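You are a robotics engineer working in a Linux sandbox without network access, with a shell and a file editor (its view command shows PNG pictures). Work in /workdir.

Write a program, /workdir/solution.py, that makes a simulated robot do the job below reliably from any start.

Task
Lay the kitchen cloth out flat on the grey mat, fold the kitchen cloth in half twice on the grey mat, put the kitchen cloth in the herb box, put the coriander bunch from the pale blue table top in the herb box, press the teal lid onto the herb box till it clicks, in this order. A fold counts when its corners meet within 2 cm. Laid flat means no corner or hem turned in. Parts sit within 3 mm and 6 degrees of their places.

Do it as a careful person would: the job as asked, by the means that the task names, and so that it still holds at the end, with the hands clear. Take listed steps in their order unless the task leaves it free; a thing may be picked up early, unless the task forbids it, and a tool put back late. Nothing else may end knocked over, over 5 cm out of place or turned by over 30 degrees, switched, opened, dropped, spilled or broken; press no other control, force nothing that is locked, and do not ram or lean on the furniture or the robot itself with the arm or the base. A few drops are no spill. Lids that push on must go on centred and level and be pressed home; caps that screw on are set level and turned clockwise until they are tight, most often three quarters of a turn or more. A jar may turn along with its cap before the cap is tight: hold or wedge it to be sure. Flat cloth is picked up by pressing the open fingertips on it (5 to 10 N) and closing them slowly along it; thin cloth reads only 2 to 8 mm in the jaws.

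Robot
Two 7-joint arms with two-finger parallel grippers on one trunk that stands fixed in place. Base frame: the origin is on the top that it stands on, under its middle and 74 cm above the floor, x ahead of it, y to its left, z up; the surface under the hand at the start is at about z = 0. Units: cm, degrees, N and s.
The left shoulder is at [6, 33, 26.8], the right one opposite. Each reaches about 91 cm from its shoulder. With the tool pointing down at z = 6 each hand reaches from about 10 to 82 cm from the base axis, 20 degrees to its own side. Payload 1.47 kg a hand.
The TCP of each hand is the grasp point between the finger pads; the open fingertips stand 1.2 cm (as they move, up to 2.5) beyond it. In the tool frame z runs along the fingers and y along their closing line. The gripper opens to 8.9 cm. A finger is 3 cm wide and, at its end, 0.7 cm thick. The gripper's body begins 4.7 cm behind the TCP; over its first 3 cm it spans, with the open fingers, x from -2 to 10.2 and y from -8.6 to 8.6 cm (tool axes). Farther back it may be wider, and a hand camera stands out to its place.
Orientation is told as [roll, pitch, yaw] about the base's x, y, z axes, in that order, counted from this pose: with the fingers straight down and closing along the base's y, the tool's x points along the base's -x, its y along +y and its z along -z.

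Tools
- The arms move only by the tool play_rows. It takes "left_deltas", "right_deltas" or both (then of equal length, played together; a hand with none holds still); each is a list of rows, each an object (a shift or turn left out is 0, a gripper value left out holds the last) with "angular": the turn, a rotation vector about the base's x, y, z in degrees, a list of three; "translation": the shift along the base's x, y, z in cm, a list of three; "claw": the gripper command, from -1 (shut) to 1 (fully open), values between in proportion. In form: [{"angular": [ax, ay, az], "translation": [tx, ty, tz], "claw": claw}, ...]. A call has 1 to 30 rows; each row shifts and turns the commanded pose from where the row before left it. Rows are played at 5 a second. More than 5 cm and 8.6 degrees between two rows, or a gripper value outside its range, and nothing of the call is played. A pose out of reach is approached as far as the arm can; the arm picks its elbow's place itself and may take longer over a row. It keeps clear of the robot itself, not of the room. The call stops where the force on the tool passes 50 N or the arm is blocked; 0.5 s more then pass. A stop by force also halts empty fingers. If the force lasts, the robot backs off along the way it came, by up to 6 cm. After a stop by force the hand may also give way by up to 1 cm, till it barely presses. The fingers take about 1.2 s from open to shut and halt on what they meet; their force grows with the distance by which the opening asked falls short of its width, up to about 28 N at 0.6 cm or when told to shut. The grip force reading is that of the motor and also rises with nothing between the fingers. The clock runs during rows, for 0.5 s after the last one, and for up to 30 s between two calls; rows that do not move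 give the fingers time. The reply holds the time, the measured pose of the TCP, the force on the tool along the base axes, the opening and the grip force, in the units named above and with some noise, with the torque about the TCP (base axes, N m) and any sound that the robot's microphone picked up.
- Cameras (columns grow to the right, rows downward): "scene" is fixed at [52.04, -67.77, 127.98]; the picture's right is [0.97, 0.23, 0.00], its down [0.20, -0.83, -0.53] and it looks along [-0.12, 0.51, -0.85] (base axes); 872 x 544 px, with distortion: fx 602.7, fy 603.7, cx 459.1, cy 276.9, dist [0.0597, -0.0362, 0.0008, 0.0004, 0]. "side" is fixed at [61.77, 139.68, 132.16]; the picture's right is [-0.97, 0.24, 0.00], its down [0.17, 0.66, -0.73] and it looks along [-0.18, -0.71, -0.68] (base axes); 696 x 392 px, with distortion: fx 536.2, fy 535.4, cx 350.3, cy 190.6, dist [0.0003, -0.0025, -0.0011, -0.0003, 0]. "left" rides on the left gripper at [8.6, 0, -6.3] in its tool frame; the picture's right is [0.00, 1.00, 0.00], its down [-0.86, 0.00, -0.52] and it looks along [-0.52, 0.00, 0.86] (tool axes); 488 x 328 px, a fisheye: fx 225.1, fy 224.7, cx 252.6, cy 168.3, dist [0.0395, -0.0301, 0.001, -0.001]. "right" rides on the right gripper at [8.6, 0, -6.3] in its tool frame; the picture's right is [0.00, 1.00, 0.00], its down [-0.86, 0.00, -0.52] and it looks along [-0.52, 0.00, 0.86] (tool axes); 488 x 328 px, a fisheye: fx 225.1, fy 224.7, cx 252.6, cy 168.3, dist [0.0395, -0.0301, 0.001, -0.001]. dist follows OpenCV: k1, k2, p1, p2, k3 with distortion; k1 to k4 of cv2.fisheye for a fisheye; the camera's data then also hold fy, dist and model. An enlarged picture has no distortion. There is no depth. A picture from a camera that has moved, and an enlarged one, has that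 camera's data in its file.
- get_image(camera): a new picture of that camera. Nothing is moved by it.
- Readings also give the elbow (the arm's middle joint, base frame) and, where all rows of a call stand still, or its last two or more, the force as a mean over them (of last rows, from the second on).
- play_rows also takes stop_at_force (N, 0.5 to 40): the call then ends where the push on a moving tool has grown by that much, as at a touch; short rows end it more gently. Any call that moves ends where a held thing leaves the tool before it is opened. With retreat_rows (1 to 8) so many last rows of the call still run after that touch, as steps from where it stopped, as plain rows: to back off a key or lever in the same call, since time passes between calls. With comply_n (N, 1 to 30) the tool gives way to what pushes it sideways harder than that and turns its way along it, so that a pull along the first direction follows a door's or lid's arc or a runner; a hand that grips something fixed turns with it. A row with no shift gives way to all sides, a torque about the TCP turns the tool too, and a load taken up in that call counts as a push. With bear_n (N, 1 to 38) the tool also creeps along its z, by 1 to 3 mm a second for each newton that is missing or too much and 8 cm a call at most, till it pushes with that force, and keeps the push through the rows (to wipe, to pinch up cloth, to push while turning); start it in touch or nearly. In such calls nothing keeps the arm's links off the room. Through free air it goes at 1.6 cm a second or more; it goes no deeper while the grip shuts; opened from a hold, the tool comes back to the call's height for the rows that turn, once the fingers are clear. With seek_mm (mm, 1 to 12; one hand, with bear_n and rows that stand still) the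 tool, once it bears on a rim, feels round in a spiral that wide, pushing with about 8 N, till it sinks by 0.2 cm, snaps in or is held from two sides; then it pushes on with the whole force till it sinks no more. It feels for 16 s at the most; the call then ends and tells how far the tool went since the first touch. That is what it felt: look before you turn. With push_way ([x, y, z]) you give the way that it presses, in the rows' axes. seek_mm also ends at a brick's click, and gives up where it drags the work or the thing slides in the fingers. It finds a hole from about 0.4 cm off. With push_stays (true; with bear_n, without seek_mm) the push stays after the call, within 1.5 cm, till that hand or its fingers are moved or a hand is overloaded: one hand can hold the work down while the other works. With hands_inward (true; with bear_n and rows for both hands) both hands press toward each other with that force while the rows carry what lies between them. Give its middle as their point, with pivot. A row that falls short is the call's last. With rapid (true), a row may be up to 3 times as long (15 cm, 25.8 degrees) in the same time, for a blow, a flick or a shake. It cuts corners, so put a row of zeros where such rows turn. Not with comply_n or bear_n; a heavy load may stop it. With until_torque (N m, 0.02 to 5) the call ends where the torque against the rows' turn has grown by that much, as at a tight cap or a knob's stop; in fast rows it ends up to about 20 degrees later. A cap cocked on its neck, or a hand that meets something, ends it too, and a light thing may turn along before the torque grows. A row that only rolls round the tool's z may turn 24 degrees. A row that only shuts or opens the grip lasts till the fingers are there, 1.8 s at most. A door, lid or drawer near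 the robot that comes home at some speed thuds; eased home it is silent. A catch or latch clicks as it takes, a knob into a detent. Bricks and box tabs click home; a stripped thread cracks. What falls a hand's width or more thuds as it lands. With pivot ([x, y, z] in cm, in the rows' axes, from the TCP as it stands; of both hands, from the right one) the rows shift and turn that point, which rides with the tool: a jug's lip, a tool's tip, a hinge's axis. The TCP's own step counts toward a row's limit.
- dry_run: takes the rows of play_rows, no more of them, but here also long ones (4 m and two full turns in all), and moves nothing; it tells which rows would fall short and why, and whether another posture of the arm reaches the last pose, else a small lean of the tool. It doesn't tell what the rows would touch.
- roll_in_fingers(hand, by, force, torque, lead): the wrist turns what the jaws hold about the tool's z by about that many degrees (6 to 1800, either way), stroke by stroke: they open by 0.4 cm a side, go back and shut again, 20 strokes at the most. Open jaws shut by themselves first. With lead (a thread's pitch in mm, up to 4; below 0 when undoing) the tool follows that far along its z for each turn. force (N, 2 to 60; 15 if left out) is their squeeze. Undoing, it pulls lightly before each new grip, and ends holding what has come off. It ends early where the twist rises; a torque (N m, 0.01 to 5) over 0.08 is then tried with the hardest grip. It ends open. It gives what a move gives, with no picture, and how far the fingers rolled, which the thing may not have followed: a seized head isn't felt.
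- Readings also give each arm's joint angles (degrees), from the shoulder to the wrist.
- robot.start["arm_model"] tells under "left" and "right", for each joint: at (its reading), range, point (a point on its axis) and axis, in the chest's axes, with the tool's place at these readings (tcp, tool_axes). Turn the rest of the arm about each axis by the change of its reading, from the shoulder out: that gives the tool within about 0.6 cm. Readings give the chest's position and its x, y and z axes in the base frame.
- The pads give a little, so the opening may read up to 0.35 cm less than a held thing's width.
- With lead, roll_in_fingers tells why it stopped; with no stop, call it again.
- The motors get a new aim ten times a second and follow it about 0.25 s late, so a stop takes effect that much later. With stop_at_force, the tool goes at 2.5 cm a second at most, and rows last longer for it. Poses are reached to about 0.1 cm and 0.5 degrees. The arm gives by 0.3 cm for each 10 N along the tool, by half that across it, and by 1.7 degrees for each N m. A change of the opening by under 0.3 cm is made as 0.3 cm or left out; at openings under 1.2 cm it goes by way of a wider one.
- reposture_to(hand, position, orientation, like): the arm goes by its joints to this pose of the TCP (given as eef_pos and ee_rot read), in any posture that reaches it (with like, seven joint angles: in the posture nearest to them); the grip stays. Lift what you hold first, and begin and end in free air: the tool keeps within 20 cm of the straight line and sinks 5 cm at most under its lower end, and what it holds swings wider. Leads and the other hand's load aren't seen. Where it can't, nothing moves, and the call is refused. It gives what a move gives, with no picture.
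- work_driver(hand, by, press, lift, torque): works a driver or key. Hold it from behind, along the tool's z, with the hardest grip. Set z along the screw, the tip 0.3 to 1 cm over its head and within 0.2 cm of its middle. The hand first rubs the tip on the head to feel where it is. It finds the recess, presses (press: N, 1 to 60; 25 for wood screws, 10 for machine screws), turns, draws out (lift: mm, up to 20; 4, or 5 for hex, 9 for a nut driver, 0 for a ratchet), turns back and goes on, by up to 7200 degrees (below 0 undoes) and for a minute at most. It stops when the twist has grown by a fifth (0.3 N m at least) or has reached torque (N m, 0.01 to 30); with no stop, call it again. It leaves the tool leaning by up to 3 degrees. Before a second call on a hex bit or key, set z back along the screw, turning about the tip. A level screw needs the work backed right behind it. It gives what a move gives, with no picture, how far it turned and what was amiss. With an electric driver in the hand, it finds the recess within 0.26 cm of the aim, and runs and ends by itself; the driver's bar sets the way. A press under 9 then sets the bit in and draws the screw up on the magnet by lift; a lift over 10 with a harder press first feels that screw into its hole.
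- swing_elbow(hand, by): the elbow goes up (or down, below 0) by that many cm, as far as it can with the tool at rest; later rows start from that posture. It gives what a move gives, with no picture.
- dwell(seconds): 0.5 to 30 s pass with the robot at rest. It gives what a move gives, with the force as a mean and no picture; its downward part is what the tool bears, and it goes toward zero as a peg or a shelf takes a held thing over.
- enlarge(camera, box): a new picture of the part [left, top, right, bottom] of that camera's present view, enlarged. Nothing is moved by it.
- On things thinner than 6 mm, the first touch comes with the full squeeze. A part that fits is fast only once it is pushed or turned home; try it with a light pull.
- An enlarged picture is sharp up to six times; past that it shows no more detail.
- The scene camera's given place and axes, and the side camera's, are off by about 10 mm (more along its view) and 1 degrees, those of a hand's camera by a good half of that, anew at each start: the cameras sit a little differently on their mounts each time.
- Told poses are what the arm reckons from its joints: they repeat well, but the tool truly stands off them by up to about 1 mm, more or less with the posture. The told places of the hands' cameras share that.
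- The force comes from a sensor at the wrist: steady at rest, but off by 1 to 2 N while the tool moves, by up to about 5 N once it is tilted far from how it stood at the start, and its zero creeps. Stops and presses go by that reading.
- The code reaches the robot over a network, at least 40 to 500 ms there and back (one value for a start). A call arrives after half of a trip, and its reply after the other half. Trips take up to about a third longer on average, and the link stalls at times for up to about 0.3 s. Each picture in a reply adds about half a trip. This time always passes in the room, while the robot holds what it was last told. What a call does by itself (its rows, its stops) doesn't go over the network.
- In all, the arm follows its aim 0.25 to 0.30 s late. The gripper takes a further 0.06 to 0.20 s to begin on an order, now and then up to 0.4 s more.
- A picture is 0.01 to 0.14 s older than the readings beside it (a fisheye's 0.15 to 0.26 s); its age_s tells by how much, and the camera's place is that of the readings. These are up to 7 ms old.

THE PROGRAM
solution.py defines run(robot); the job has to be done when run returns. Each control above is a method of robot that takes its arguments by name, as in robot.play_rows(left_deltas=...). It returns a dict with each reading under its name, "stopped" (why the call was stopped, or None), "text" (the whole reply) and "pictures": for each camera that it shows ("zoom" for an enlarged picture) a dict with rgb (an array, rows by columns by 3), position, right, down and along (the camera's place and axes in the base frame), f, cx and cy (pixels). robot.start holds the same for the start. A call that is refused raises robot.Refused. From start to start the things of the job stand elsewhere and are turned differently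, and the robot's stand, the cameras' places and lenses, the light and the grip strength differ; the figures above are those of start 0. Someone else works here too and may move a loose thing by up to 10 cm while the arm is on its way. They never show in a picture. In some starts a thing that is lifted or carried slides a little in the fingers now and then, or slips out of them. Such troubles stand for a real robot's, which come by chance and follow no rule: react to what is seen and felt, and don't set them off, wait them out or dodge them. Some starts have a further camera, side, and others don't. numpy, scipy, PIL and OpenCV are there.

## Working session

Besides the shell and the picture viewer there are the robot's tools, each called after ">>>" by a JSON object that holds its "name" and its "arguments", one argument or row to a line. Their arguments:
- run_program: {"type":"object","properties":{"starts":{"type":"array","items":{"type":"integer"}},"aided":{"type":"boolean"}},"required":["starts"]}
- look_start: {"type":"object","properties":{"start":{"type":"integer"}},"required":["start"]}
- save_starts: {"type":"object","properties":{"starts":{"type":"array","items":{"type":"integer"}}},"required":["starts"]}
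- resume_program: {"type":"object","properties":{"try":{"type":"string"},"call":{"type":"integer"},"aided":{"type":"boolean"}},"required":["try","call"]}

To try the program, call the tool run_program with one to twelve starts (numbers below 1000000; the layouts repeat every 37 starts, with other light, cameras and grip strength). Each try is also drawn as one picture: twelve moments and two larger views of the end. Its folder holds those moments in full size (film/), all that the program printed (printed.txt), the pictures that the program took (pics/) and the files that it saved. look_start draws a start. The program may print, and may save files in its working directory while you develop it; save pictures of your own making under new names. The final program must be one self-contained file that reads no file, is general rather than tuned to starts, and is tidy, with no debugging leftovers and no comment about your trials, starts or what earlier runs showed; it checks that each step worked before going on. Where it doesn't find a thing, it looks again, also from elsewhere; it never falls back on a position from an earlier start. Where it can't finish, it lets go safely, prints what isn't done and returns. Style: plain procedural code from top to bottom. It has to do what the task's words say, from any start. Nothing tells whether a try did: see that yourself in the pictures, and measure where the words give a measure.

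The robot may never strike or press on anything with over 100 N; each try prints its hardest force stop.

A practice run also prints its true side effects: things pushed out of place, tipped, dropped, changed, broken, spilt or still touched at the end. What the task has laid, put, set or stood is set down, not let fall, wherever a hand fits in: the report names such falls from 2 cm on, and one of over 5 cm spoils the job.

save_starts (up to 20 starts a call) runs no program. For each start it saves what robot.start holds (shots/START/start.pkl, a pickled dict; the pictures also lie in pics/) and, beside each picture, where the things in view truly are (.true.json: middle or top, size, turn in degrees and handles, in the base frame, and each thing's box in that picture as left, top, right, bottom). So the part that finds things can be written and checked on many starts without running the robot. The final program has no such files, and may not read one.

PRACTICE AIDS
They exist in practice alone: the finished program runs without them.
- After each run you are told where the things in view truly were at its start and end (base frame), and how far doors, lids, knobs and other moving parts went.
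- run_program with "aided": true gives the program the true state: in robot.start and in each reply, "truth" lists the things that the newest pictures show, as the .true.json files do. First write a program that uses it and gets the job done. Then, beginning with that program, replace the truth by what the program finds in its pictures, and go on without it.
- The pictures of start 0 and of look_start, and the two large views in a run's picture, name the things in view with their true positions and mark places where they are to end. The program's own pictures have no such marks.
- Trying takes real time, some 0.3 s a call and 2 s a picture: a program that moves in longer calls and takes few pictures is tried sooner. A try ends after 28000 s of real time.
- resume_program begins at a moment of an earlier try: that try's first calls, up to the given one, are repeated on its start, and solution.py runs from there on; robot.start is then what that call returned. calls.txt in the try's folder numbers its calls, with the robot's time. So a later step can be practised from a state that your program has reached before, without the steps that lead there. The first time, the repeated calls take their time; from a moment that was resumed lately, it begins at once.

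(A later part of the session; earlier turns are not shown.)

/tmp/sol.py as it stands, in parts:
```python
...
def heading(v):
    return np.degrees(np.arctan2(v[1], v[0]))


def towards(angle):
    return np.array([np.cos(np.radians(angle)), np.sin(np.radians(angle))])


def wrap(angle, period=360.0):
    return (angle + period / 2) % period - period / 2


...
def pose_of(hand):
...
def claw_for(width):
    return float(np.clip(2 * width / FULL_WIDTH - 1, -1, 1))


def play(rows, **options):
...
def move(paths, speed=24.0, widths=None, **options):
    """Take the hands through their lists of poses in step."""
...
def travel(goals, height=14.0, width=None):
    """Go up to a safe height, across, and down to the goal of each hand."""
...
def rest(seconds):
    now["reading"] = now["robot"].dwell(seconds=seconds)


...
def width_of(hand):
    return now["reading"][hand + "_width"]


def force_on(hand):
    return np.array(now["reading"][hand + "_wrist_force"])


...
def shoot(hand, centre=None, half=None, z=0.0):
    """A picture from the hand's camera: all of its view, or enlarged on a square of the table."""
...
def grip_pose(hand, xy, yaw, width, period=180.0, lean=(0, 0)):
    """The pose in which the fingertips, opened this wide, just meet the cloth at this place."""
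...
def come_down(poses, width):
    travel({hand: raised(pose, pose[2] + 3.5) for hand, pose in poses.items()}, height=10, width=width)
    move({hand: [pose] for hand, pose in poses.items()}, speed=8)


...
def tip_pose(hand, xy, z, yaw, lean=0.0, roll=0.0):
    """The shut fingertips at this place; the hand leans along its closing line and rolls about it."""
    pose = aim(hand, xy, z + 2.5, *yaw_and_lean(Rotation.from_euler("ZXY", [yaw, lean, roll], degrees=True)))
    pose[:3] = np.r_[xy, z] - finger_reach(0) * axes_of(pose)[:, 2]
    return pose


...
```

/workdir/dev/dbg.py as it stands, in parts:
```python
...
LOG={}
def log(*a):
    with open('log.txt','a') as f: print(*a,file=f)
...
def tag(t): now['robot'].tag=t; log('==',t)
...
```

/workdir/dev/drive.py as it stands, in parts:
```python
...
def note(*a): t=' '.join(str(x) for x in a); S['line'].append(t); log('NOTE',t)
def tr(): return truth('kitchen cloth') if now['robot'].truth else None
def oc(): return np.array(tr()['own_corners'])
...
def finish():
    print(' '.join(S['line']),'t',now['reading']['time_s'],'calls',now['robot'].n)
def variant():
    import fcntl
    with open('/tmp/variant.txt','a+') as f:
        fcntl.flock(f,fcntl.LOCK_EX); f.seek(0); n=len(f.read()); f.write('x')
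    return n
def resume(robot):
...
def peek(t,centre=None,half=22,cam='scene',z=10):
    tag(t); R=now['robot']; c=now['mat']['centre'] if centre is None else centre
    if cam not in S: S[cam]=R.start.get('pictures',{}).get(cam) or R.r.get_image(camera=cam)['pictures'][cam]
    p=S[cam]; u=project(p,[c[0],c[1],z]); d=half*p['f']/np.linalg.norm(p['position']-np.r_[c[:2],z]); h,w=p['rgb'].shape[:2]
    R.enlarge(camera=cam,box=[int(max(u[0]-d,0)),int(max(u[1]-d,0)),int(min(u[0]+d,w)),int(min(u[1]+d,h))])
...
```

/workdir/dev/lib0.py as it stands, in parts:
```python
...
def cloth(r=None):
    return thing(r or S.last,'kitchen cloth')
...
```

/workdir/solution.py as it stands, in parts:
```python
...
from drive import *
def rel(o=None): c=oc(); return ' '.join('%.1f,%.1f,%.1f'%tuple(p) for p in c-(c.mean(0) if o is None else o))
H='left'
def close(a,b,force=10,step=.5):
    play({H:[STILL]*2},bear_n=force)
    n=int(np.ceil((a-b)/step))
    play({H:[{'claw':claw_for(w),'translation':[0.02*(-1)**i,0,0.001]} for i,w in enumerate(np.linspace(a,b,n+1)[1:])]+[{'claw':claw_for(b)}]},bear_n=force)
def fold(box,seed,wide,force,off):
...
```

```bash
cd /workdir/dev; cat drive.py dbg.py full.py q.py show.py; ls /workdir | head -30; ls -d /workdir/tries/* 2>/dev/null | tail -5
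```

```text
from dbg import *
import cloth,folds,things,traceback,sys
from things import *
S={'n':0,'shape':None,'line':[],'T':None}
def note(*a): t=' '.join(str(x) for x in a); S['line'].append(t); log('NOTE',t)
def tr(): return truth('kitchen cloth') if now['robot'].truth else None
def oc(): return np.array(tr()['own_corners'])
def save(extra=()):
    sh=S['shape']; T=S['T']
    im=draw(sh,extra,'%d.%d %s'%(start_no(),S['n'],T['lies_open'] if T else ''),T['own_corners'] if T else None)
    cv2.imwrite('shape%02d.png'%S['n'],cv2.resize(im,(520,520)))
def seen(r,*a,**k):
    S['n']+=1; S['shape']=r; S['T']=T=tr(); save(); b=r['box']
    log('SEEN',S['n'],'area %.0f'%r['area'],r1(b['size']),'gaps',r1(b['gaps']),'diag',r1(b['diagonals']),r1(b['centre']),'%.1f'%b['angle'],T and (T['lies_open'],T['top_z'],T['own_corners']))
    note('[%s]'%(T['lies_open'] if T else '%.0f'%(r['area']/8.05)))
def tipped(r,pictures,shifts,origin,axes):
    if r is None: note('notip')
    elif tr():
        c=oc()-[shifts[-1],0,0]; d=np.linalg.norm(c-r[0],axis=1); i=d.argmin()
        note('e%.0f'%d[i]); log(r1(r[0]),r1(r[1]),c.tolist())
def taken(r,taker,*a): note('%s%.0f/%.2f'%(taker[0],r,width_of(taker)))
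def install():
    hook(cloth,'put_cloth_down',None,lambda:note('TROUBLE(%s)'%str(sys.exc_info()[1])[:60])); hook(cloth,'pull_corners',None,lambda b,f:note('pull%d %.1f/%.1f g%.1f'%(f,*b['diagonals'],b['gaps'].max())))
    hook(cloth,'lay_cloth',None,lambda p,f=False:note('lay%s%+d c%.1f'%('FLIP'*int(f)+''.join(h[0] for h in p['grips']),np.sign(p['end'][0]-p['start'][0]),p['cost'])))
    hook(core,'survey',lambda r:pickle.dump({'err':now['camera_error'],'mat':now['mat']},open('/workdir/dev/cal/%d.pkl'%start_no(),'wb')))
    hook(folds,'need_hold',lambda r,h:log('HANG',r1(oc()-np.mean([pose_of(k)[:3] for k in h],0)),[width_of(k) for k in h]) if tr() else None); hook(cloth,'see_cloth',seen); hook(cloth,'lowest_tip',tipped); hook(cloth,'take_lowest',taken,lambda t,*a:tag('hang'+t[0]))
    hook(cloth,'stretch',lambda r,*a:log('gap%.1f'%r)); hook(cloth,'pinch',lambda r,g,*a:log('p',*[width_of(h) for h in g]))
    hook(cloth,'lay_triangle',lambda r,g:note('apex'+g[0],'none' if r is None else 'u%.2f y%.0f'%(r['upper'],r['at'][1]-now['mat']['centre'][1]-2)),lambda g:tag('tri'))
def finish():
    print(' '.join(S['line']),'t',now['reading']['time_s'],'calls',now['robot'].n)
def variant():
    import fcntl
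    with open('/tmp/variant.txt','a+') as f:
        fcntl.flock(f,fcntl.LOCK_EX); f.seek(0); n=len(f.read()); f.write('x')
    return n
def resume(robot):
    robot=begin(robot); install(); rest(.5)
    now['claw']={h:-1.0 if robot.start.get(h+'_width',9)<.8 else 1.0 for h in HANDS}
    t=pickle.load(open('/workdir/dev/mats.pkl','rb'))[start_no()%37]
    now['mat']={'centre':np.array(t),'angle':90,'size':np.array([39,35.])}
    f='/workdir/dev/cal/%d.pkl'%start_no()
    if os.path.exists(f): c=pickle.load(open(f,'rb')); now['mat']=c['mat']; now['camera_error']=c['err']
    return now['mat']['centre']

def diag(): c=oc()[:,:2]; return r1([np.linalg.norm(c[0]-c[2]),np.linalg.norm(c[1]-c[3])])
def peek(t,centre=None,half=22,cam='scene',z=10):
    tag(t); R=now['robot']; c=now['mat']['centre'] if centre is None else centre
    if cam not in S: S[cam]=R.start.get('pictures',{}).get(cam) or R.r.get_image(camera=cam)['pictures'][cam]
    p=S[cam]; u=project(p,[c[0],c[1],z]); d=half*p['f']/np.linalg.norm(p['position']-np.r_[c[:2],z]); h,w=p['rgb'].shape[:2]
    R.enlarge(camera=cam,box=[int(max(u[0]-d,0)),int(max(u[1]-d,0)),int(min(u[0]+d,w)),int(min(u[1]+d,h))])
def spr():
    c=oc(); return 'spread %.1f %.1f'%(max(np.linalg.norm(a-b) for a in c for b in c),max(np.linalg.norm((a-b)[:2]) for a in c for b in c))
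def pairs():
    c=oc(); return [r1(c[i]-c[j]) for i,j in min((((0,1),(3,2)),((0,3),(1,2))),key=lambda q:sum(np.linalg.norm(c[i]-c[j]) for i,j in q))]
import time,pickle,os,numpy as np,cv2,core
from core import *
LOG={}
def log(*a):
    with open('log.txt','a') as f: print(*a,file=f)
def r1(v): return np.round(np.array(v,float),1).tolist()
class Cap(BaseException): pass
class Proxy:
    def __init__(s,robot):
        s.r=robot; s.start=robot.start; s.Refused=robot.Refused; s.n=0; s.last=robot.start; s.truth=robot.start.get('truth'); s.pics=[]; s.tag=''; s.t0=time.time()
    def __getattr__(s,name):
        def f(**k):
            if s.n>=LOG.get('cap',1e9): raise Cap()
            t=time.time(); r=getattr(s.r,name)(**k); s.n+=1
            if r.get('truth'): s.truth=r['truth']
            msg=f'{s.n} {name} w{time.time()-s.t0:.0f}'
            if 'time_s' in r:
                s.last=r; msg+=f" t{r['time_s']} "+' '.join(f'{a}={b}' for a,b in k.items() if not a.endswith('deltas') and a not in('position','orientation','like'))
                for h in HANDS:
                    if h+'_deltas' in k or k.get('hand')==h:
                        msg+=f"\n     {h[0]} n{len(k.get(h+'_deltas',[]))} {r1(r[h+'_eef_pos'])} {np.round(r[h+'_ee_rot']).astype(int).tolist()} F{r1(r[h+'_wrist_force'])} w{r[h+'_width']} g{r[h+'_gripper_force']} q{np.round(r[h+'_joint angles']).astype(int).tolist()} e{r[h+'_elbow'][2]}"
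                extra=[l for l in r['text'].split('\n') if not l.startswith(('time_s','left_','right_','chest','left joints','right joints','stopped in'))]
                if r['stopped']: msg+='\n     STOP '+r['stopped'][:150]
                if extra: msg+='\n     '+' | '.join(extra)[:300]
                c=truth('kitchen cloth',r.get('truth') or [])
                if c: msg+=f"\n     cloth {c['own_corners']} {c['lies_open']} top{c['top_z']}"
            for cam,p in r.get('pictures',{}).items():
                q=dict(p); q['rgb']=cv2.imencode('.png',p['rgb'])[1]
                s.pics.append(dict(n=s.n,tag=s.tag,camera=k.get('camera'),pic=q,truth=r.get('truth'),err=dict(now['camera_error']),reading={a:b for a,b in s.last.items() if a not in('pictures','text','truth')}))
                pickle.dump(s.pics,open('pics.pkl','wb')); msg+=' '+k.get('camera','')+' '+s.tag
            log(msg); return r
        return f
def truth(name,lst=None,key='centre'):
    for t in (now['robot'].truth if lst is None else lst):
        if t['name']==name and key in t: return t
def begin(robot):
    now["lenses"]={h:(robot.start.get("pictures",{}).get(h) or robot.get_image(camera=h)["pictures"][h]) for h in HANDS}; now["camera_error"]={h:np.zeros(6) for h in HANDS}
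    p=Proxy(robot); now.update(robot=p,reading=robot.start,model=robot.start.get('arm_model') or pickle.load(open('/workdir/shots/0/start.pkl','rb'))['arm_model']); return p
def start_no(): return int(os.getcwd().split('start')[-1].split('_')[0])
def tag(t): now['robot'].tag=t; log('==',t)
def load(d):
    L=pickle.load(open(d+'/pics.pkl','rb'))
    for e in L: e['pic']['rgb']=cv2.imdecode(e['pic']['rgb'],1)
    return L
def draw(shape,extra=(),name=None,corners=None,scale=1.0):
    v=shape['view']; im=np.ascontiguousarray(np.clip(v['rgb'],0,255).astype(np.uint8)[:,:,::-1]); im[~v['seen']]//=2
    k=scale*0.1/v['step']*0+scale*v['step']/0.1; im=cv2.resize(im,None,fx=k,fy=k); o=v['xy'][0,0]
    def px(p): q=((np.array(p[:2])-o)/v['step']+.5)*k; return int(q[1]),int(q[0])
    cv2.polylines(im,[np.array([px(p) for p in shape['outline'][::3]])],True,(0,255,0),1)
    for t in shape['tips']:
        cv2.line(im,px(t['at']),px(t['at']+1.5*t['inward']),(0,0,0),2)
        cv2.putText(im,'%d/%d'%(t['clean']*100,t['angle']),px(t["at"]-2*t["inward"]-[-.5,3]),0,.62,(255,255,255),2,cv2.LINE_AA)
    for p in extra: cv2.drawMarker(im,px(p),(255,0,255),cv2.MARKER_CROSS,24,3)
    for p in corners if corners is not None else []: cv2.circle(im,px(p),7,(255,0,0),3)
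    cv2.putText(im,'%s A%d %.1fx%.1f'%(name,shape['area'],*shape['size']),(3,24),0,0.8,(0,255,255),2,cv2.LINE_AA)
    return im
def sheet(ims,cols,out='/tmp/m.png',H=None):
    if H: ims=[cv2.resize(im,(int(im.shape[1]*H/im.shape[0]),H),interpolation=cv2.INTER_AREA) for im in ims]
    rows=[np.hstack(ims[i:i+cols]) for i in range(0,len(ims),cols)]
    W=max(r.shape[1] for r in rows)
    cv2.imwrite(out,np.vstack([np.pad(r,((0,0),(0,W-r.shape[1]),(0,0))) for r in rows]))

def hook(mod,name,after=None,before=None):
    f=getattr(mod,name)
    def g(*a,**k):
        if before: before(*a,**k)
        r=f(*a,**k)
        if after: after(r,*a,**k)
        return r
    import sys
    for m in list(sys.modules.values()):
        if getattr(m,'__file__',None) and '/workdir/' in m.__file__ and getattr(m,name,None) is f: setattr(m,name,g)
import sys; sys.path.insert(0,'/workdir/dev')
from drive import *
import main,tb
CAP=330
def checked(r,shape,k):
    n=now['robot'].n
    if S.get('chk')==n: return
    S['chk']=n
    if k==1: note('STRIP@%d'%n,r,'%.1f'%max(np.linalg.norm(p) for p in pairs()),r1(shape['size']))
    else: note('Q@%d'%n,r,spr(),r1(shape['box']['size']),r1(shape['size']))
    log('CORNERS',r1(oc()-oc().mean(0)))
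def stowed(r,*a): note('BOX@%d'%now['robot'].n,r,spr(),tr()['top_z']); log('CORNERS',r1(oc()-oc().mean(0)))
def run(robot):
    robot=begin(robot); install(); tb.install2(); LOG['cap']=CAP
    hook(folds,'lies_folded',checked); hook(things,'rim_shows',lambda r,*a:note('rim',r),lambda *a:tag('rim'))
    hook(cloth,'flatten',lambda r,*a:note('FLAT@%d'%now['robot'].n,diag()))
    hook(things,'lies_in_box',stowed,lambda *a:tag('inbox')); hook(things,'stow_bunch',lambda *a:note('IN'))
    hook(things,'close_box',lambda *a:note('CLOSED'))
    try: main.run(robot)
    except Cap: note('CAP')
    except Exception as e: note('EXC',repr(e)[:90]); log(traceback.format_exc())
    S['line']=[x for x in S['line'] if not re.fullmatch(r'e\d',x)]
    finish()
import sys,glob,re,cv2,numpy as np
ims=[]
for d in sorted(sum([glob.glob(f'/workdir/runs/{q}_start*') for q in sys.argv[1].split('+')],[])):
    L=open(d+'/log.txt').read().split('\n')
    for i,l in enumerate(L):
        if l.startswith('NOTE Q@'):
            k=max(j for j in range(i) if L[j].startswith('NOTE STRIP')); blk=L[k:i]
            hang=[x[5:] .replace(' ','') for x in blk if x.startswith('HANG')]
            n=int([x for x in blk if x.startswith('SEEN')][-1].split()[1])
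            print(d.split('start')[-1],l[5:34],'\n   ',*hang,'\n   ',L[i+1][8:].replace(' ',''))
            im=cv2.imread(d+'/shape%02d.png'%n); ims.append(cv2.resize(im,(330,330),interpolation=cv2.INTER_AREA))
ims+=[ims[0]*0]*(-len(ims)%6)
cv2.imwrite('/tmp/m.png',np.vstack([np.hstack(ims[i:i+6]) for i in range(0,len(ims),6)]))
import sys; sys.path.insert(0,'/workdir/dev')
from dbg import *
import glob
# show.py runprefix tags(comma) cols height
pre,tags,cols,H=sys.argv[1],sys.argv[2].split(','),int(sys.argv[3]),int(sys.argv[4])
starts=sys.argv[5].split(',') if len(sys.argv)>5 else None
ims=[]
for d in sorted(sum([glob.glob(f'/workdir/runs/{q}_start*') for q in pre.split('+')],[]),key=lambda d:(int(d.split('start')[-1].split('_')[0]),d)):
    if starts and d.split('start')[-1] not in starts: continue
    if not os.path.exists(d+'/pics.pkl'): continue
    for e in load(d):
        if 'all' in tags or e['tag'] in tags:
            im=np.ascontiguousarray(e['pic']['rgb'][:,:,::-1]); s=H/im.shape[0]
            im=cv2.resize(im,None,fx=s,fy=s,interpolation=cv2.INTER_AREA if s<1 else cv2.INTER_CUBIC)[:H]
            c=truth('kitchen cloth',e['truth'] or [])
            if c:
                for k,p in enumerate(project(e['pic'],c['own_corners'])*s):
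                    if np.abs(p).max()<5000: cv2.circle(im,(int(p[0]),int(p[1])),4,(255,0,0),1)
            cv2.putText(im,f"{d.split('start')[-1]} {e['tag']} {e['n']}",(3,14),0,0.45,(0,255,255),1,cv2.LINE_AA); ims.append(im)
rows=[np.hstack(ims[i:i+cols]) for i in range(0,len(ims),cols)]
W=max(r.shape[1] for r in rows)
cv2.imwrite('/tmp/m.png',np.vstack([np.pad(r,((0,0),(0,W-r.shape[1]),(0,0))) for r in rows]))
dev
pics
runs
shots
solution.py
start0
```

```bash
cd /workdir/dev; cat > e_fold.py <<'EOF'
import sys; sys.path.insert(0,'/workdir/dev')
from drive import *
def rel(o=None): c=oc(); return ' '.join('%.1f,%.1f,%.1f'%tuple(p) for p in c-(c.mean(0) if o is None else o))
H='left'
def close(a,b,force=10,step=1.5):
    play({H:[STILL]*3},bear_n=force); note('z',pose_of(H)[2],force_on(H)[2])
    n=int(np.ceil((a-b)/step))
    play({H:[{'claw':claw_for(w),'translation':[0,0,0.001]} for i,w in enumerate(np.linspace(a,b,n+1)[1:])]+[{'claw':claw_for(b)}]},bear_n=force)
    note('z',pose_of(H)[2],force_on(H)[2])
def fold(box,wide,force,off,roll):
    yaw=wrap(box['angle']-90,180)-180; place=box['centre']+[off,0]
    start=now['mat']['centre']+[2,-17]; c0=oc(); note('c0',rel())
    cloth.come_down({H:grip_pose(H,place,yaw,wide,360,(roll,0))},wide)
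    close(wide,0,force); note('w',width_of(H),'moved',rel(c0),'top',tr()['top_z'])
    move({H:[tip_pose(H,place,17,yaw),tip_pose(H,start,16,-180,20)]},speed=10); rest(1)
    note('w',width_of(H),'hang',rel(pose_of(H)[:3])); peek('hang',start,12,z=10)
V=[(8.9,28,0,0),(8.9,5,0,0),(8.9,15,0,20)]
def run(robot):
    m=resume(robot); LOG['cap']=30; v=V[variant()%len(V)]; note(v)
    try:
        c=oc()[:,:2]; e=c[c[:,1]>m[1]].mean(0)-c[c[:,1]<m[1]].mean(0); a=heading(e)
        fold({'centre':c.mean(0)+6.3*towards(a-90),'angle':a},*v)
    except Cap: note('CAP')
    except Exception as e: note('EXC',repr(e)[:90]); log(traceback.format_exc())
    finish()
EOF
cp e_fold.py ../solution.py; rm -f /tmp/variant.txt; grep -A40 "NOTE STRIP" ../runs/146_start12/log.txt | head -60 | cut -c1-260
```

```text
NOTE STRIP@122 True 1.4 [33.0, 13.3]
CORNERS [[0.1, -16.7, -0.2], [0.2, -15.6, 0.7], [-0.3, 16.2, -0.0], [0.1, 16.1, -0.4]]
123 play_rows w602 t270.8 
     l n6 [39.6, 8.2, 5.3] [0, 0, -180] F[0.5, -0.3, -0.7] w8.87 g0.1 q[-66, -41, 102, 135, 55, 51, -2] e48.21
     cloth [[33.9, -8.3, 0.7], [34.0, -7.2, 1.6], [33.5, 24.6, 0.9], [33.9, 24.5, 0.6]] 0.51 top1.7
124 play_rows w604 t272.1 
     l n3 [39.6, 8.2, 1.8] [0, 0, -179] F[-0.7, 0.1, 3.4] w8.93 g0.7 q[-71, -43, 110, 135, 61, 47, -5] e47.0
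     cloth [[33.9, -8.3, 0.7], [34.0, -7.2, 1.6], [33.5, 24.6, 0.9], [33.9, 24.5, 0.6]] 0.51 top1.6
125 play_rows w607 t273.2 bear_n=10
     l n2 [39.7, 8.2, 1.7] [0, 0, -179] F[-2.0, 0.7, 10.5] w8.93 g0.9 q[-71, -43, 110, 135, 61, 47, -5] e47.0
     cloth [[33.9, -8.3, 0.7], [34.0, -7.2, 1.6], [33.5, 24.6, 0.9], [33.9, 24.5, 0.6]] 0.51 top1.6
126 play_rows w621 t278.8 bear_n=10
     l n7 [39.8, 8.2, 3.0] [0, 0, -179] F[-0.6, 3.4, 12.1] w1.04 g27.0 q[-69, -42, 107, 135, 59, 48, -4] e47.5
     cloth [[34.8, -5.4, 0.7], [35.1, -3.8, 1.5], [33.3, 20.8, 1.1], [33.8, 20.8, 0.8]] 0.4 top3.4
HANG [[-5.0, -13.6, -2.3], [-4.7, -12.0, -1.5], [-6.5, 12.6, -1.9], [-6.0, 12.6, -2.2]] [1.04]
p 1.04
127 play_rows w635 t282.9 
     l n17 [38.1, -8.2, 17.9] [20, 0, 180] F[0.5, 0.5, -0.5] w0.95 g24.9 q[-55, -34, 93, 121, 61, 58, 8] e51.1
     cloth [[36.3, -5.1, 0.4], [31.4, -11.2, 2.3], [31.4, -7.9, 2.8], [38.4, 4.8, 0.4]] 0.14 top18.3
128 dwell w638 t284.6 seconds=1
     cloth [[36.3, -5.1, 0.4], [31.2, -10.4, 2.3], [31.5, -7.5, 2.7], [38.3, 4.8, 0.4]] 0.14 top18.3
HANG [[-1.8, 3.0, -17.5], [-6.9, -2.3, -15.6], [-6.6, 0.6, -15.2], [0.2, 12.9, -17.5]] [0.95]
129 play_rows w647 t288.1 
     l n13 [38.2, 22.2, 3.7] [25, 0, -180] F[0.7, -0.1, -0.4] w0.95 g25.6 q[-78, 4, 87, 156, 49, 28, -35] e56.02
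     cloth [[42.6, 0.6, 0.4], [30.0, 8.5, 0.9], [31.2, 9.3, 0.4], [40.8, 15.6, 0.4]] 0.29 top4.5
130 play_rows w650 t289.2 
     l n1 [38.2, 22.2, 3.7] [25, 0, -180] F[0.5, -0.3, -0.2] w1.96 g0.1 q[-78, 4, 87, 156, 49, 28, -35] e56.02
     cloth [[42.6, 0.5, 0.4], [29.9, 8.5, 0.9], [31.2, 9.3, 0.4], [40.8, 15.6, 0.4]] 0.29 top4.7
131 play_rows w652 t290.5 
     l n2 [38.2, 25.5, 11.0] [25, 0, -180] F[0.2, 0.0, -0.6] w1.96 g0.0 q[-61, -28, 60, 153, 58, 62, -43] e53.89
     cloth [[42.6, 0.5, 0.4], [29.9, 8.5, 0.9], [31.1, 9.3, 0.4], [40.8, 15.6, 0.4]] 0.3 top4.6
132 play_rows w654 t292.2 
     l n5 [31.5, 14.2, 29.7] [0, 15, -180] F[0.5, 0.1, -0.6] w8.87 g0.1 q[-35, -76, 44, 141, 46, 90, -8] e37.62
     r n5 [36.0, -27.9, 33.0] [0, 0, -180] F[0.2, -0.5, -0.5] w8.87 g0.1 q[15, -34, -4, 131, -2, 83, 12] e54.0
     cloth [[42.6, 0.5, 0.4], [29.9, 8.5, 0.9], [31.1, 9.3, 0.4], [40.8, 15.6, 0.4]] 0.3 top4.6
133 enlarge w655 left tri
SEEN 5 area 247 [17.3, 13.9] gaps [0.2, 0.1, 0.8, 1.7] diag [24.4, 19.6] [37.9, 15.1] 90.5 (0.3, 4.6, [[42.6, 0.5, 0.4], [29.9, 8.5, 0.9], [31.1, 9.3, 0.4], [40.8, 15.6, 0.4]])
NOTE [0.3]
NOTE Q@133 False spread 15.2 15.2 [17.3, 13.9] [22.1, 16.9]
CORNERS [[6.5, -8.0, -0.1], [-6.2, 0.0, 0.4], [-5.0, 0.8, -0.1], [4.7, 7.1, -0.1]]
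134 play_rows w656 t293.8 
--
NOTE STRIP@224 True 0.4 [32.7, 13.3]
CORNERS [[-0.1, 16.1, -0.0], [-0.1, 16.3, -0.2], [-0.1, -16.3, -0.0], [0.2, -16.2, 0.2]]
225 play_rows w997 t472.6 
     l n6 [39.9, 8.1, 5.2] [0, 0, 180] F[-0.2, 0.4, -0.3] w8.87 g0.0 q[-70, -34, 107, 135, 48, 45, 1] e50.39
     stops so far: 1
     cloth [[33.8, 24.0, 0.6], [33.8, 24.2, 0.4], [33.8, -8.4, 0.6], [34.1, -8.3, 0.8]] 0.51 top1.2
226 play_rows w999 t473.9 
     l n3 [39.8, 8.0, 1.8] [0, 0, 179] F[-1.2, 0.2, 2.9] w8.87 g0.7 q[-76, -36, 115, 135, 54, 42, -2] e49.1
     stops so far: 1
     cloth [[33.8, 24.0, 0.6], [33.8, 24.2, 0.4], [33.8, -8.4, 0.6], [34.1, -8.3, 0.8]] 0.52 top1.2
227 play_rows w1002 t475.0 bear_n=10
     l n2 [39.8, 8.0, 1.7] [0, 0, 180] F[-3.0, 0.8, 11.0] w8.93 g1.0 q[-76, -37, 115, 135, 54, 42, -2] e49.01
     stops so far: 1
     cloth [[33.8, 23.9, 0.6], [33.8, 24.2, 0.4], [33.8, -8.4, 0.6], [34.1, -8.3, 0.8]] 0.52 top1.2
228 play_rows w1026 t484.1 bear_n=10
     l n7 [40.0, 8.0, 3.0] [0, 0, 179] F[-0.7, 2.0, 11.6] w0.59 g8.0 q[-74, -35, 112, 135, 52, 43, -1] e49.52
     stops so far: 1
     cloth [[33.8, 19.8, 0.6], [33.7, 20.1, 0.4], [34.1, -5.1, 0.6], [34.1, -4.0, 0.8]] 0.37 top3.8
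```

>>> {"name": "resume_program", "arguments": {
  "try": "146_start12",
  "call": 122,
  "aided": true
}}

```text
start 12: the program ran to its end; ended at 308 s after 8 calls; force stops 0; side effects: hb cloth is still touched; picture: runs/150_start12/film.png
truly, at the start (base frame, cm): kitchen cloth middle [31.5, 40.0, 2.2], its own corners [[27.3, 32.6, 0.5], [36.9, 34.4, 0.1], [30.8, 46.1, 3.9], [19.5, 38.0, 0.1]], 25% lying open; grey mat top [36.4, 8.0, 0.3], turned -90.0 degrees; herb box top [42.0, -26.1, 0.4], turned 46.0 degrees; coriander bunch middle [14.6, -21.3, 1.7], turned -169.0 degrees; herb box middle [42.0, -26.1, 3.5], turned 46.0 degrees; herb box lid middle [52.3, 49.7, 1.8], turned -72.0 degrees
truly, at the end (base frame, cm): kitchen cloth middle [39.7, 8.3, 0.9], its own corners [[34.9, -5.1, 0.7], [34.9, -4.1, 1.5], [33.6, 20.9, 1.0], [34.1, 20.8, 0.7]], 39% lying open; grey mat top [36.4, 8.0, 0.3], turned -90.0 degrees; herb box top [42.0, -26.1, 0.4], turned 46.0 degrees; coriander bunch middle [14.6, -21.3, 1.7], turned -169.0 degrees; herb box middle [42.0, -26.1, 3.5], turned 46.0 degrees; herb box lid middle [52.3, 49.7, 1.8], turned -72.0 degrees; rack post middle [34.4, -45.0, 10.1], turned -90.0 degrees; rack post middle [40.4, -45.0, 10.1], turned -90.0 degrees; rack post middle [28.4, -45.0, 10.1], turned -90.0 degrees; rack post middle [22.4, -45.0, 10.1], turned -90.0 degrees; post holder middle [31.4, -45.0, 1.8], turned -90.0 degrees; yellow basket middle [33.4, -59.5, 3.1], turned 0.0 degrees
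(8.9, 28, 0, 0) c0 0.1,-16.7,-0.2 0.2,-15.6,0.7 -0.3,16.2,-0.0 0.1,16.1,-0.3 z 1.52 23.8 z -1.16 27.6 w 8.36 moved 1.0,3.5,0.0 0.9,3.5,0.0 0.1,-4.0,0.2 0.2,-3.9,0.2 top 4.4 EXC Trouble('stopped in row 4 (left hand): the held thing left the tool; the commanded pose is t 307.6 calls 6
```

>>> {"name": "resume_program", "arguments": {
  "try": "146_start12",
  "call": 122,
  "aided": true
}}

```text
start 12: the program ran to its end; ended at 286 s after 11 calls; force stops 0; side effects: hb cloth is still touched; picture: runs/151_start12/film.png
truly, at the start (base frame, cm): kitchen cloth middle [31.5, 40.0, 2.2], its own corners [[27.3, 32.6, 0.5], [36.9, 34.4, 0.1], [30.8, 46.1, 3.9], [19.5, 38.0, 0.1]], 25% lying open; grey mat top [36.4, 8.0, 0.3], turned -90.0 degrees; herb box top [42.0, -26.1, 0.4], turned 46.0 degrees; coriander bunch middle [14.6, -21.3, 1.7], turned -169.0 degrees; herb box middle [42.0, -26.1, 3.5], turned 46.0 degrees; herb box lid middle [52.3, 49.7, 1.8], turned -72.0 degrees
truly, at the end (base frame, cm): kitchen cloth middle [38.6, -7.8, 7.9], its own corners [[36.9, -8.7, 0.5], [30.9, -9.3, 2.2], [32.0, -7.2, 3.0], [39.5, -0.9, 0.4]], 11% lying open; grey mat top [36.4, 8.0, 0.3], turned -90.0 degrees; herb box top [42.0, -26.1, 0.4], turned 46.0 degrees; coriander bunch middle [14.6, -21.3, 1.7], turned -169.0 degrees; herb box middle [42.0, -26.1, 3.5], turned 46.0 degrees; herb box lid middle [52.3, 49.7, 1.8], turned -72.0 degrees; rack post middle [34.4, -45.0, 10.1], turned -90.0 degrees; rack post middle [40.4, -45.0, 10.1], turned -90.0 degrees; rack post middle [28.4, -45.0, 10.1], turned -90.0 degrees; rack post middle [22.4, -45.0, 10.1], turned -90.0 degrees; post holder middle [31.4, -45.0, 1.8], turned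 -90.0 degrees; yellow basket middle [33.4, -59.5, 3.1], turned 0.0 degrees
(8.9, 5, 0, 0) c0 0.1,-16.7,-0.2 0.2,-15.6,0.7 -0.3,16.2,-0.0 0.1,16.1,-0.3 z 1.78 4.4 z 3.05 5.1 w 0.83 moved 0.7,2.4,0.0 0.6,2.6,-0.1 -0.2,-3.5,0.2 -0.1,-3.4,0.2 top 3.4 w 0.8 hang -1.2,-0.5,-17.8 -7.2,-1.2,-16.1 -6.1,1.0,-15.2 1.4,7.2,-17.9 t 285.7 calls 8
```

>>> {"name": "resume_program", "arguments": {
  "try": "146_start12",
  "call": 122,
  "aided": true
}}

```text
start 12: the program ran to its end; ended at 292 s after 11 calls; force stops 0; side effects: hb cloth is still touched; picture: runs/152_start12/film.png
truly, at the start (base frame, cm): kitchen cloth middle [31.5, 40.0, 2.2], its own corners [[27.3, 32.6, 0.5], [36.9, 34.4, 0.1], [30.8, 46.1, 3.9], [19.5, 38.0, 0.1]], 25% lying open; grey mat top [36.4, 8.0, 0.3], turned -90.0 degrees; herb box top [42.0, -26.1, 0.4], turned 46.0 degrees; coriander bunch middle [14.6, -21.3, 1.7], turned -169.0 degrees; herb box middle [42.0, -26.1, 3.5], turned 46.0 degrees; herb box lid middle [52.3, 49.7, 1.8], turned -72.0 degrees
truly, at the end (base frame, cm): kitchen cloth middle [36.5, -9.1, 10.4], its own corners [[30.9, -8.9, 1.4], [30.6, -8.9, 4.9], [31.5, -3.4, 5.1], [31.2, -5.7, 3.9]], 10% lying open; grey mat top [36.4, 8.0, 0.3], turned -90.0 degrees; herb box top [42.0, -26.1, 0.4], turned 46.0 degrees; coriander bunch middle [14.6, -21.3, 1.7], turned -169.0 degrees; herb box middle [42.0, -26.1, 3.5], turned 46.0 degrees; herb box lid middle [52.3, 49.7, 1.8], turned -72.0 degrees; rack post middle [34.4, -45.0, 10.1], turned -90.0 degrees; rack post middle [40.4, -45.0, 10.1], turned -90.0 degrees; rack post middle [28.4, -45.0, 10.1], turned -90.0 degrees; rack post middle [22.4, -45.0, 10.1], turned -90.0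 degrees; post holder middle [31.4, -45.0, 1.8], turned -90.0 degrees; yellow basket middle [33.4, -59.5, 3.1], turned 0.0 degrees
(8.9, 15, 0, 20) c0 0.1,-16.7,-0.2 0.2,-15.6,0.7 -0.3,16.2,-0.0 0.1,16.1,-0.3 z 2.05 13.0 z 3.31 10.4 w 0.53 moved 0.3,4.2,0.0 0.3,4.5,-0.2 -0.1,-3.9,0.1 -0.1,-3.9,0.1 top 5.3 w 0.44 hang -7.2,-0.6,-16.3 -7.5,-0.6,-12.8 -6.6,4.8,-12.6 -6.9,2.6,-13.8 t 291.0 calls 8
```

```bash
cd /workdir/dev; cat > e_fold.py <<'EOF'
import sys; sys.path.insert(0,'/workdir/dev')
from drive import *
def rel(o=None): c=oc(); return ' '.join('%.1f,%.1f,%.1f'%tuple(p) for p in c-(c.mean(0) if o is None else o))
H='left'
def eye(t,p,z=2): tag(t); shoot('right',p,7,z)
def close(a,b,force=10,step=1.5):
    n=int(np.ceil((a-b)/step))
    play({H:[{'claw':claw_for(w),'translation':[0,0,0.001]} for i,w in enumerate(np.linspace(a,b,n+1)[1:])]+[{'claw':claw_for(b)}]},bear_n=force)
def fold(box,wide,force,off,roll):
    yaw=wrap(box['angle']-90,180)-180; place=box['centre']+[off,0]; p=box['centre']-[3,0]
    c0=oc(); note('c0',rel())
    cloth.come_down({H:grip_pose(H,place,yaw,wide,360,(roll,0))},wide)
    travel({'right':aim('right',box['centre']+[-17,-2],4,8,(15,0))},height=14,width=8.9)
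    play({H:[STILL]*3},bear_n=force); eye('g',p)
    for a,b in ((8.9,7.4),(7.4,5.9),(5.9,3),(3,0)):
        close(a,b,force); eye('g',p); note('w',width_of(H),'moved',rel(c0),'top',tr()['top_z'])
    for z in (3,7):
        move({H:[tip_pose(H,place,z,yaw)]},speed=10); eye('g',p,z); note('w',width_of(H),'moved',rel(c0))
V=[(8.9,10,0,0),(8.9,10,0,20)]
def run(robot):
    m=resume(robot); LOG['cap']=30; v=V[variant()%len(V)]; note(v)
    try:
        c=oc()[:,:2]; e=c[c[:,1]>m[1]].mean(0)-c[c[:,1]<m[1]].mean(0); a=heading(e)
        fold({'centre':c.mean(0)+6.3*towards(a-90),'angle':a},*v)
    except Cap: note('CAP')
    except Exception as e: note('EXC',repr(e)[:90]); log(traceback.format_exc())
    finish()
EOF
cp e_fold.py ../solution.py; rm -f /tmp/variant.txt; grep -h -E "NOTE Q@" ../runs/146_start*/log.txt -H | cut -c1-90
```

```text
../runs/146_start12/log.txt:NOTE Q@133 False spread 15.2 15.2 [17.3, 13.9] [22.1, 16.9]
../runs/146_start12/log.txt:NOTE Q@235 False spread 5.5 5.5 [17.6, 12.7] [17.8, 15.0]
../runs/146_start13/log.txt:NOTE Q@247 True spread 1.8 1.6 [16.8, 12.9] [17.0, 13.3]
../runs/146_start13/log.txt:NOTE Q@268 True spread 1.8 1.6 [16.7, 13.0] [17.0, 13.3]
../runs/146_start14/log.txt:NOTE Q@320 True spread 1.3 1.1 [16.8, 13.2] [17.0, 13.5]
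../runs/146_start17/log.txt:NOTE Q@224 False spread 11.7 11.7 [20.4, 13.5] [22.5, 16.2]
../runs/146_start18/log.txt:NOTE Q@148 False spread 11.5 11.4 [17.8, 15.7] [19.9, 18.2]
../runs/146_start23/log.txt:NOTE Q@117 False spread 4.8 4.7 [18.3, 13.7] [18.8, 14.3]
../runs/146_start24/log.txt:NOTE Q@157 True spread 2.9 2.9 [15.9, 13.3] [17.1, 13.9]
../runs/146_start25/log.txt:NOTE Q@220 False spread 3.1 3.0 [16.6, 13.4] [17.5, 14.1]
../runs/146_start26/log.txt:NOTE Q@138 True spread 1.9 1.4 [16.5, 13.2] [16.9, 13.7]
../runs/146_start27/log.txt:NOTE Q@189 True spread 2.2 2.2 [16.1, 13.0] [16.6, 13.3]
```

>>> {"name": "resume_program", "arguments": {
  "try": "146_start12",
  "call": 122,
  "aided": true
}}

```text
start 12: the program ran to its end; ended at 292 s after 20 calls; force stops 0; side effects: hb cloth is still touched; picture: runs/153_start12/film.png
truly, at the start (base frame, cm): kitchen cloth middle [31.5, 40.0, 2.2], its own corners [[27.3, 32.6, 0.5], [36.9, 34.4, 0.1], [30.8, 46.1, 3.9], [19.5, 38.0, 0.1]], 25% lying open; grey mat top [36.4, 8.0, 0.3], turned -90.0 degrees; herb box top [42.0, -26.1, 0.4], turned 46.0 degrees; coriander bunch middle [14.6, -21.3, 1.7], turned -169.0 degrees; herb box middle [42.0, -26.1, 3.5], turned 46.0 degrees; herb box lid middle [52.3, 49.7, 1.8], turned -72.0 degrees
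truly, at the end (base frame, cm): kitchen cloth middle [39.6, 7.7, 2.8], its own corners [[34.4, -4.8, 0.7], [34.4, -3.5, 1.5], [33.4, 18.3, 0.7], [33.9, 18.6, 0.5]], 35% lying open; grey mat top [36.4, 8.0, 0.3], turned -90.0 degrees; herb box top [42.0, -26.1, 0.4], turned 46.0 degrees; coriander bunch middle [14.6, -21.3, 1.7], turned -169.0 degrees; herb box middle [42.0, -26.1, 3.5], turned 46.0 degrees; herb box lid middle [52.3, 49.7, 1.8], turned -72.0 degrees; rack post middle [28.4, -45.0, 10.1], turned -90.0 degrees; rack post middle [22.4, -45.0, 10.1], turned -90.0 degrees; rack post middle [34.4, -45.0, 10.1], turned -90.0 degrees; rack post middle [40.4, -45.0, 10.1], turned -90.0 degrees; post holder middle [31.4, -45.0, 1.8], turned -90.0 degrees
(8.9, 10, 0, 0) c0 0.1,-16.7,-0.2 0.2,-15.6,0.7 -0.3,16.2,-0.0 0.1,16.1,-0.3 w 7.51 moved 0.4,0.8,0.0 0.4,0.7,0.0 -0.1,-1.1,0.1 0.0,-1.1,0.2 top 2.4 w 5.88 moved 0.5,1.4,0.0 0.5,1.3,0.0 -0.1,-1.4,0.2 -0.1,-1.4,0.2 top 2.8 w 2.92 moved 0.6,2.8,0.0 0.5,2.8,0.0 -0.2,-3.0,0.2 -0.1,-2.9,0.2 top 3.4 w 0.83 moved 0.7,2.7,0.0 0.6,2.8,-0.1 -0.1,-3.7,0.2 0.0,-3.4,0.2 top 3.3 w 0.77 moved 0.7,2.1,0.0 0.6,2.2,-0.1 -0.1,-4.0,0.1 0.0,-3.8,0.1 w 0.77 moved 0.5,3.5,0.0 0.4,3.7,-0.1 -0.1,-6.3,-0.2 0.0,-5.9,-0.1 t 291.7 calls 18
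```

>>> {"name": "resume_program", "arguments": {
  "try": "146_start12",
  "call": 122,
  "aided": true
}}

```text
start 12: the program ran to its end; ended at 274 s after 5 calls; force stops 0; side effects: hb cloth is still touched; picture: runs/154_start12/film.png
truly, at the start (base frame, cm): kitchen cloth middle [31.5, 40.0, 2.2], its own corners [[27.3, 32.6, 0.5], [36.9, 34.4, 0.1], [30.8, 46.1, 3.9], [19.5, 38.0, 0.1]], 25% lying open; grey mat top [36.4, 8.0, 0.3], turned -90.0 degrees; herb box top [42.0, -26.1, 0.4], turned 46.0 degrees; coriander bunch middle [14.6, -21.3, 1.7], turned -169.0 degrees; herb box middle [42.0, -26.1, 3.5], turned 46.0 degrees; herb box lid middle [52.3, 49.7, 1.8], turned -72.0 degrees
truly, at the end (base frame, cm): kitchen cloth middle [39.5, 8.3, 0.6], its own corners [[33.9, -8.3, 0.7], [34.0, -7.2, 1.6], [33.4, 24.6, 0.9], [33.9, 24.5, 0.6]], 51% lying open; grey mat top [36.4, 8.0, 0.3], turned -90.0 degrees; herb box top [42.0, -26.1, 0.4], turned 46.0 degrees; coriander bunch middle [14.6, -21.3, 1.7], turned -169.0 degrees; herb box middle [42.0, -26.1, 3.5], turned 46.0 degrees; herb box lid middle [52.3, 49.7, 1.8], turned -72.0 degrees; rack post middle [34.4, -45.0, 10.1], turned -90.0 degrees; rack post middle [40.4, -45.0, 10.1], turned -90.0 degrees; rack post middle [28.4, -45.0, 10.1], turned -90.0 degrees; rack post middle [22.4, -45.0, 10.1], turned -90.0 degrees; post holder middle [31.4, -45.0, 1.8], turned -90.0 degrees; yellow basket middle [33.4, -59.5, 3.1], turned 0.0 degrees
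(8.9, 10, 0, 20) c0 0.1,-16.7,-0.2 0.2,-15.6,0.7 -0.3,16.2,-0.0 0.1,16.1,-0.3 EXC Clash("the arms are in each other's way") t 273.5 calls 3
```

```bash
cd /workdir/dev; python3 show.py 153+154 g 4 330
```

```text
(no output)
```

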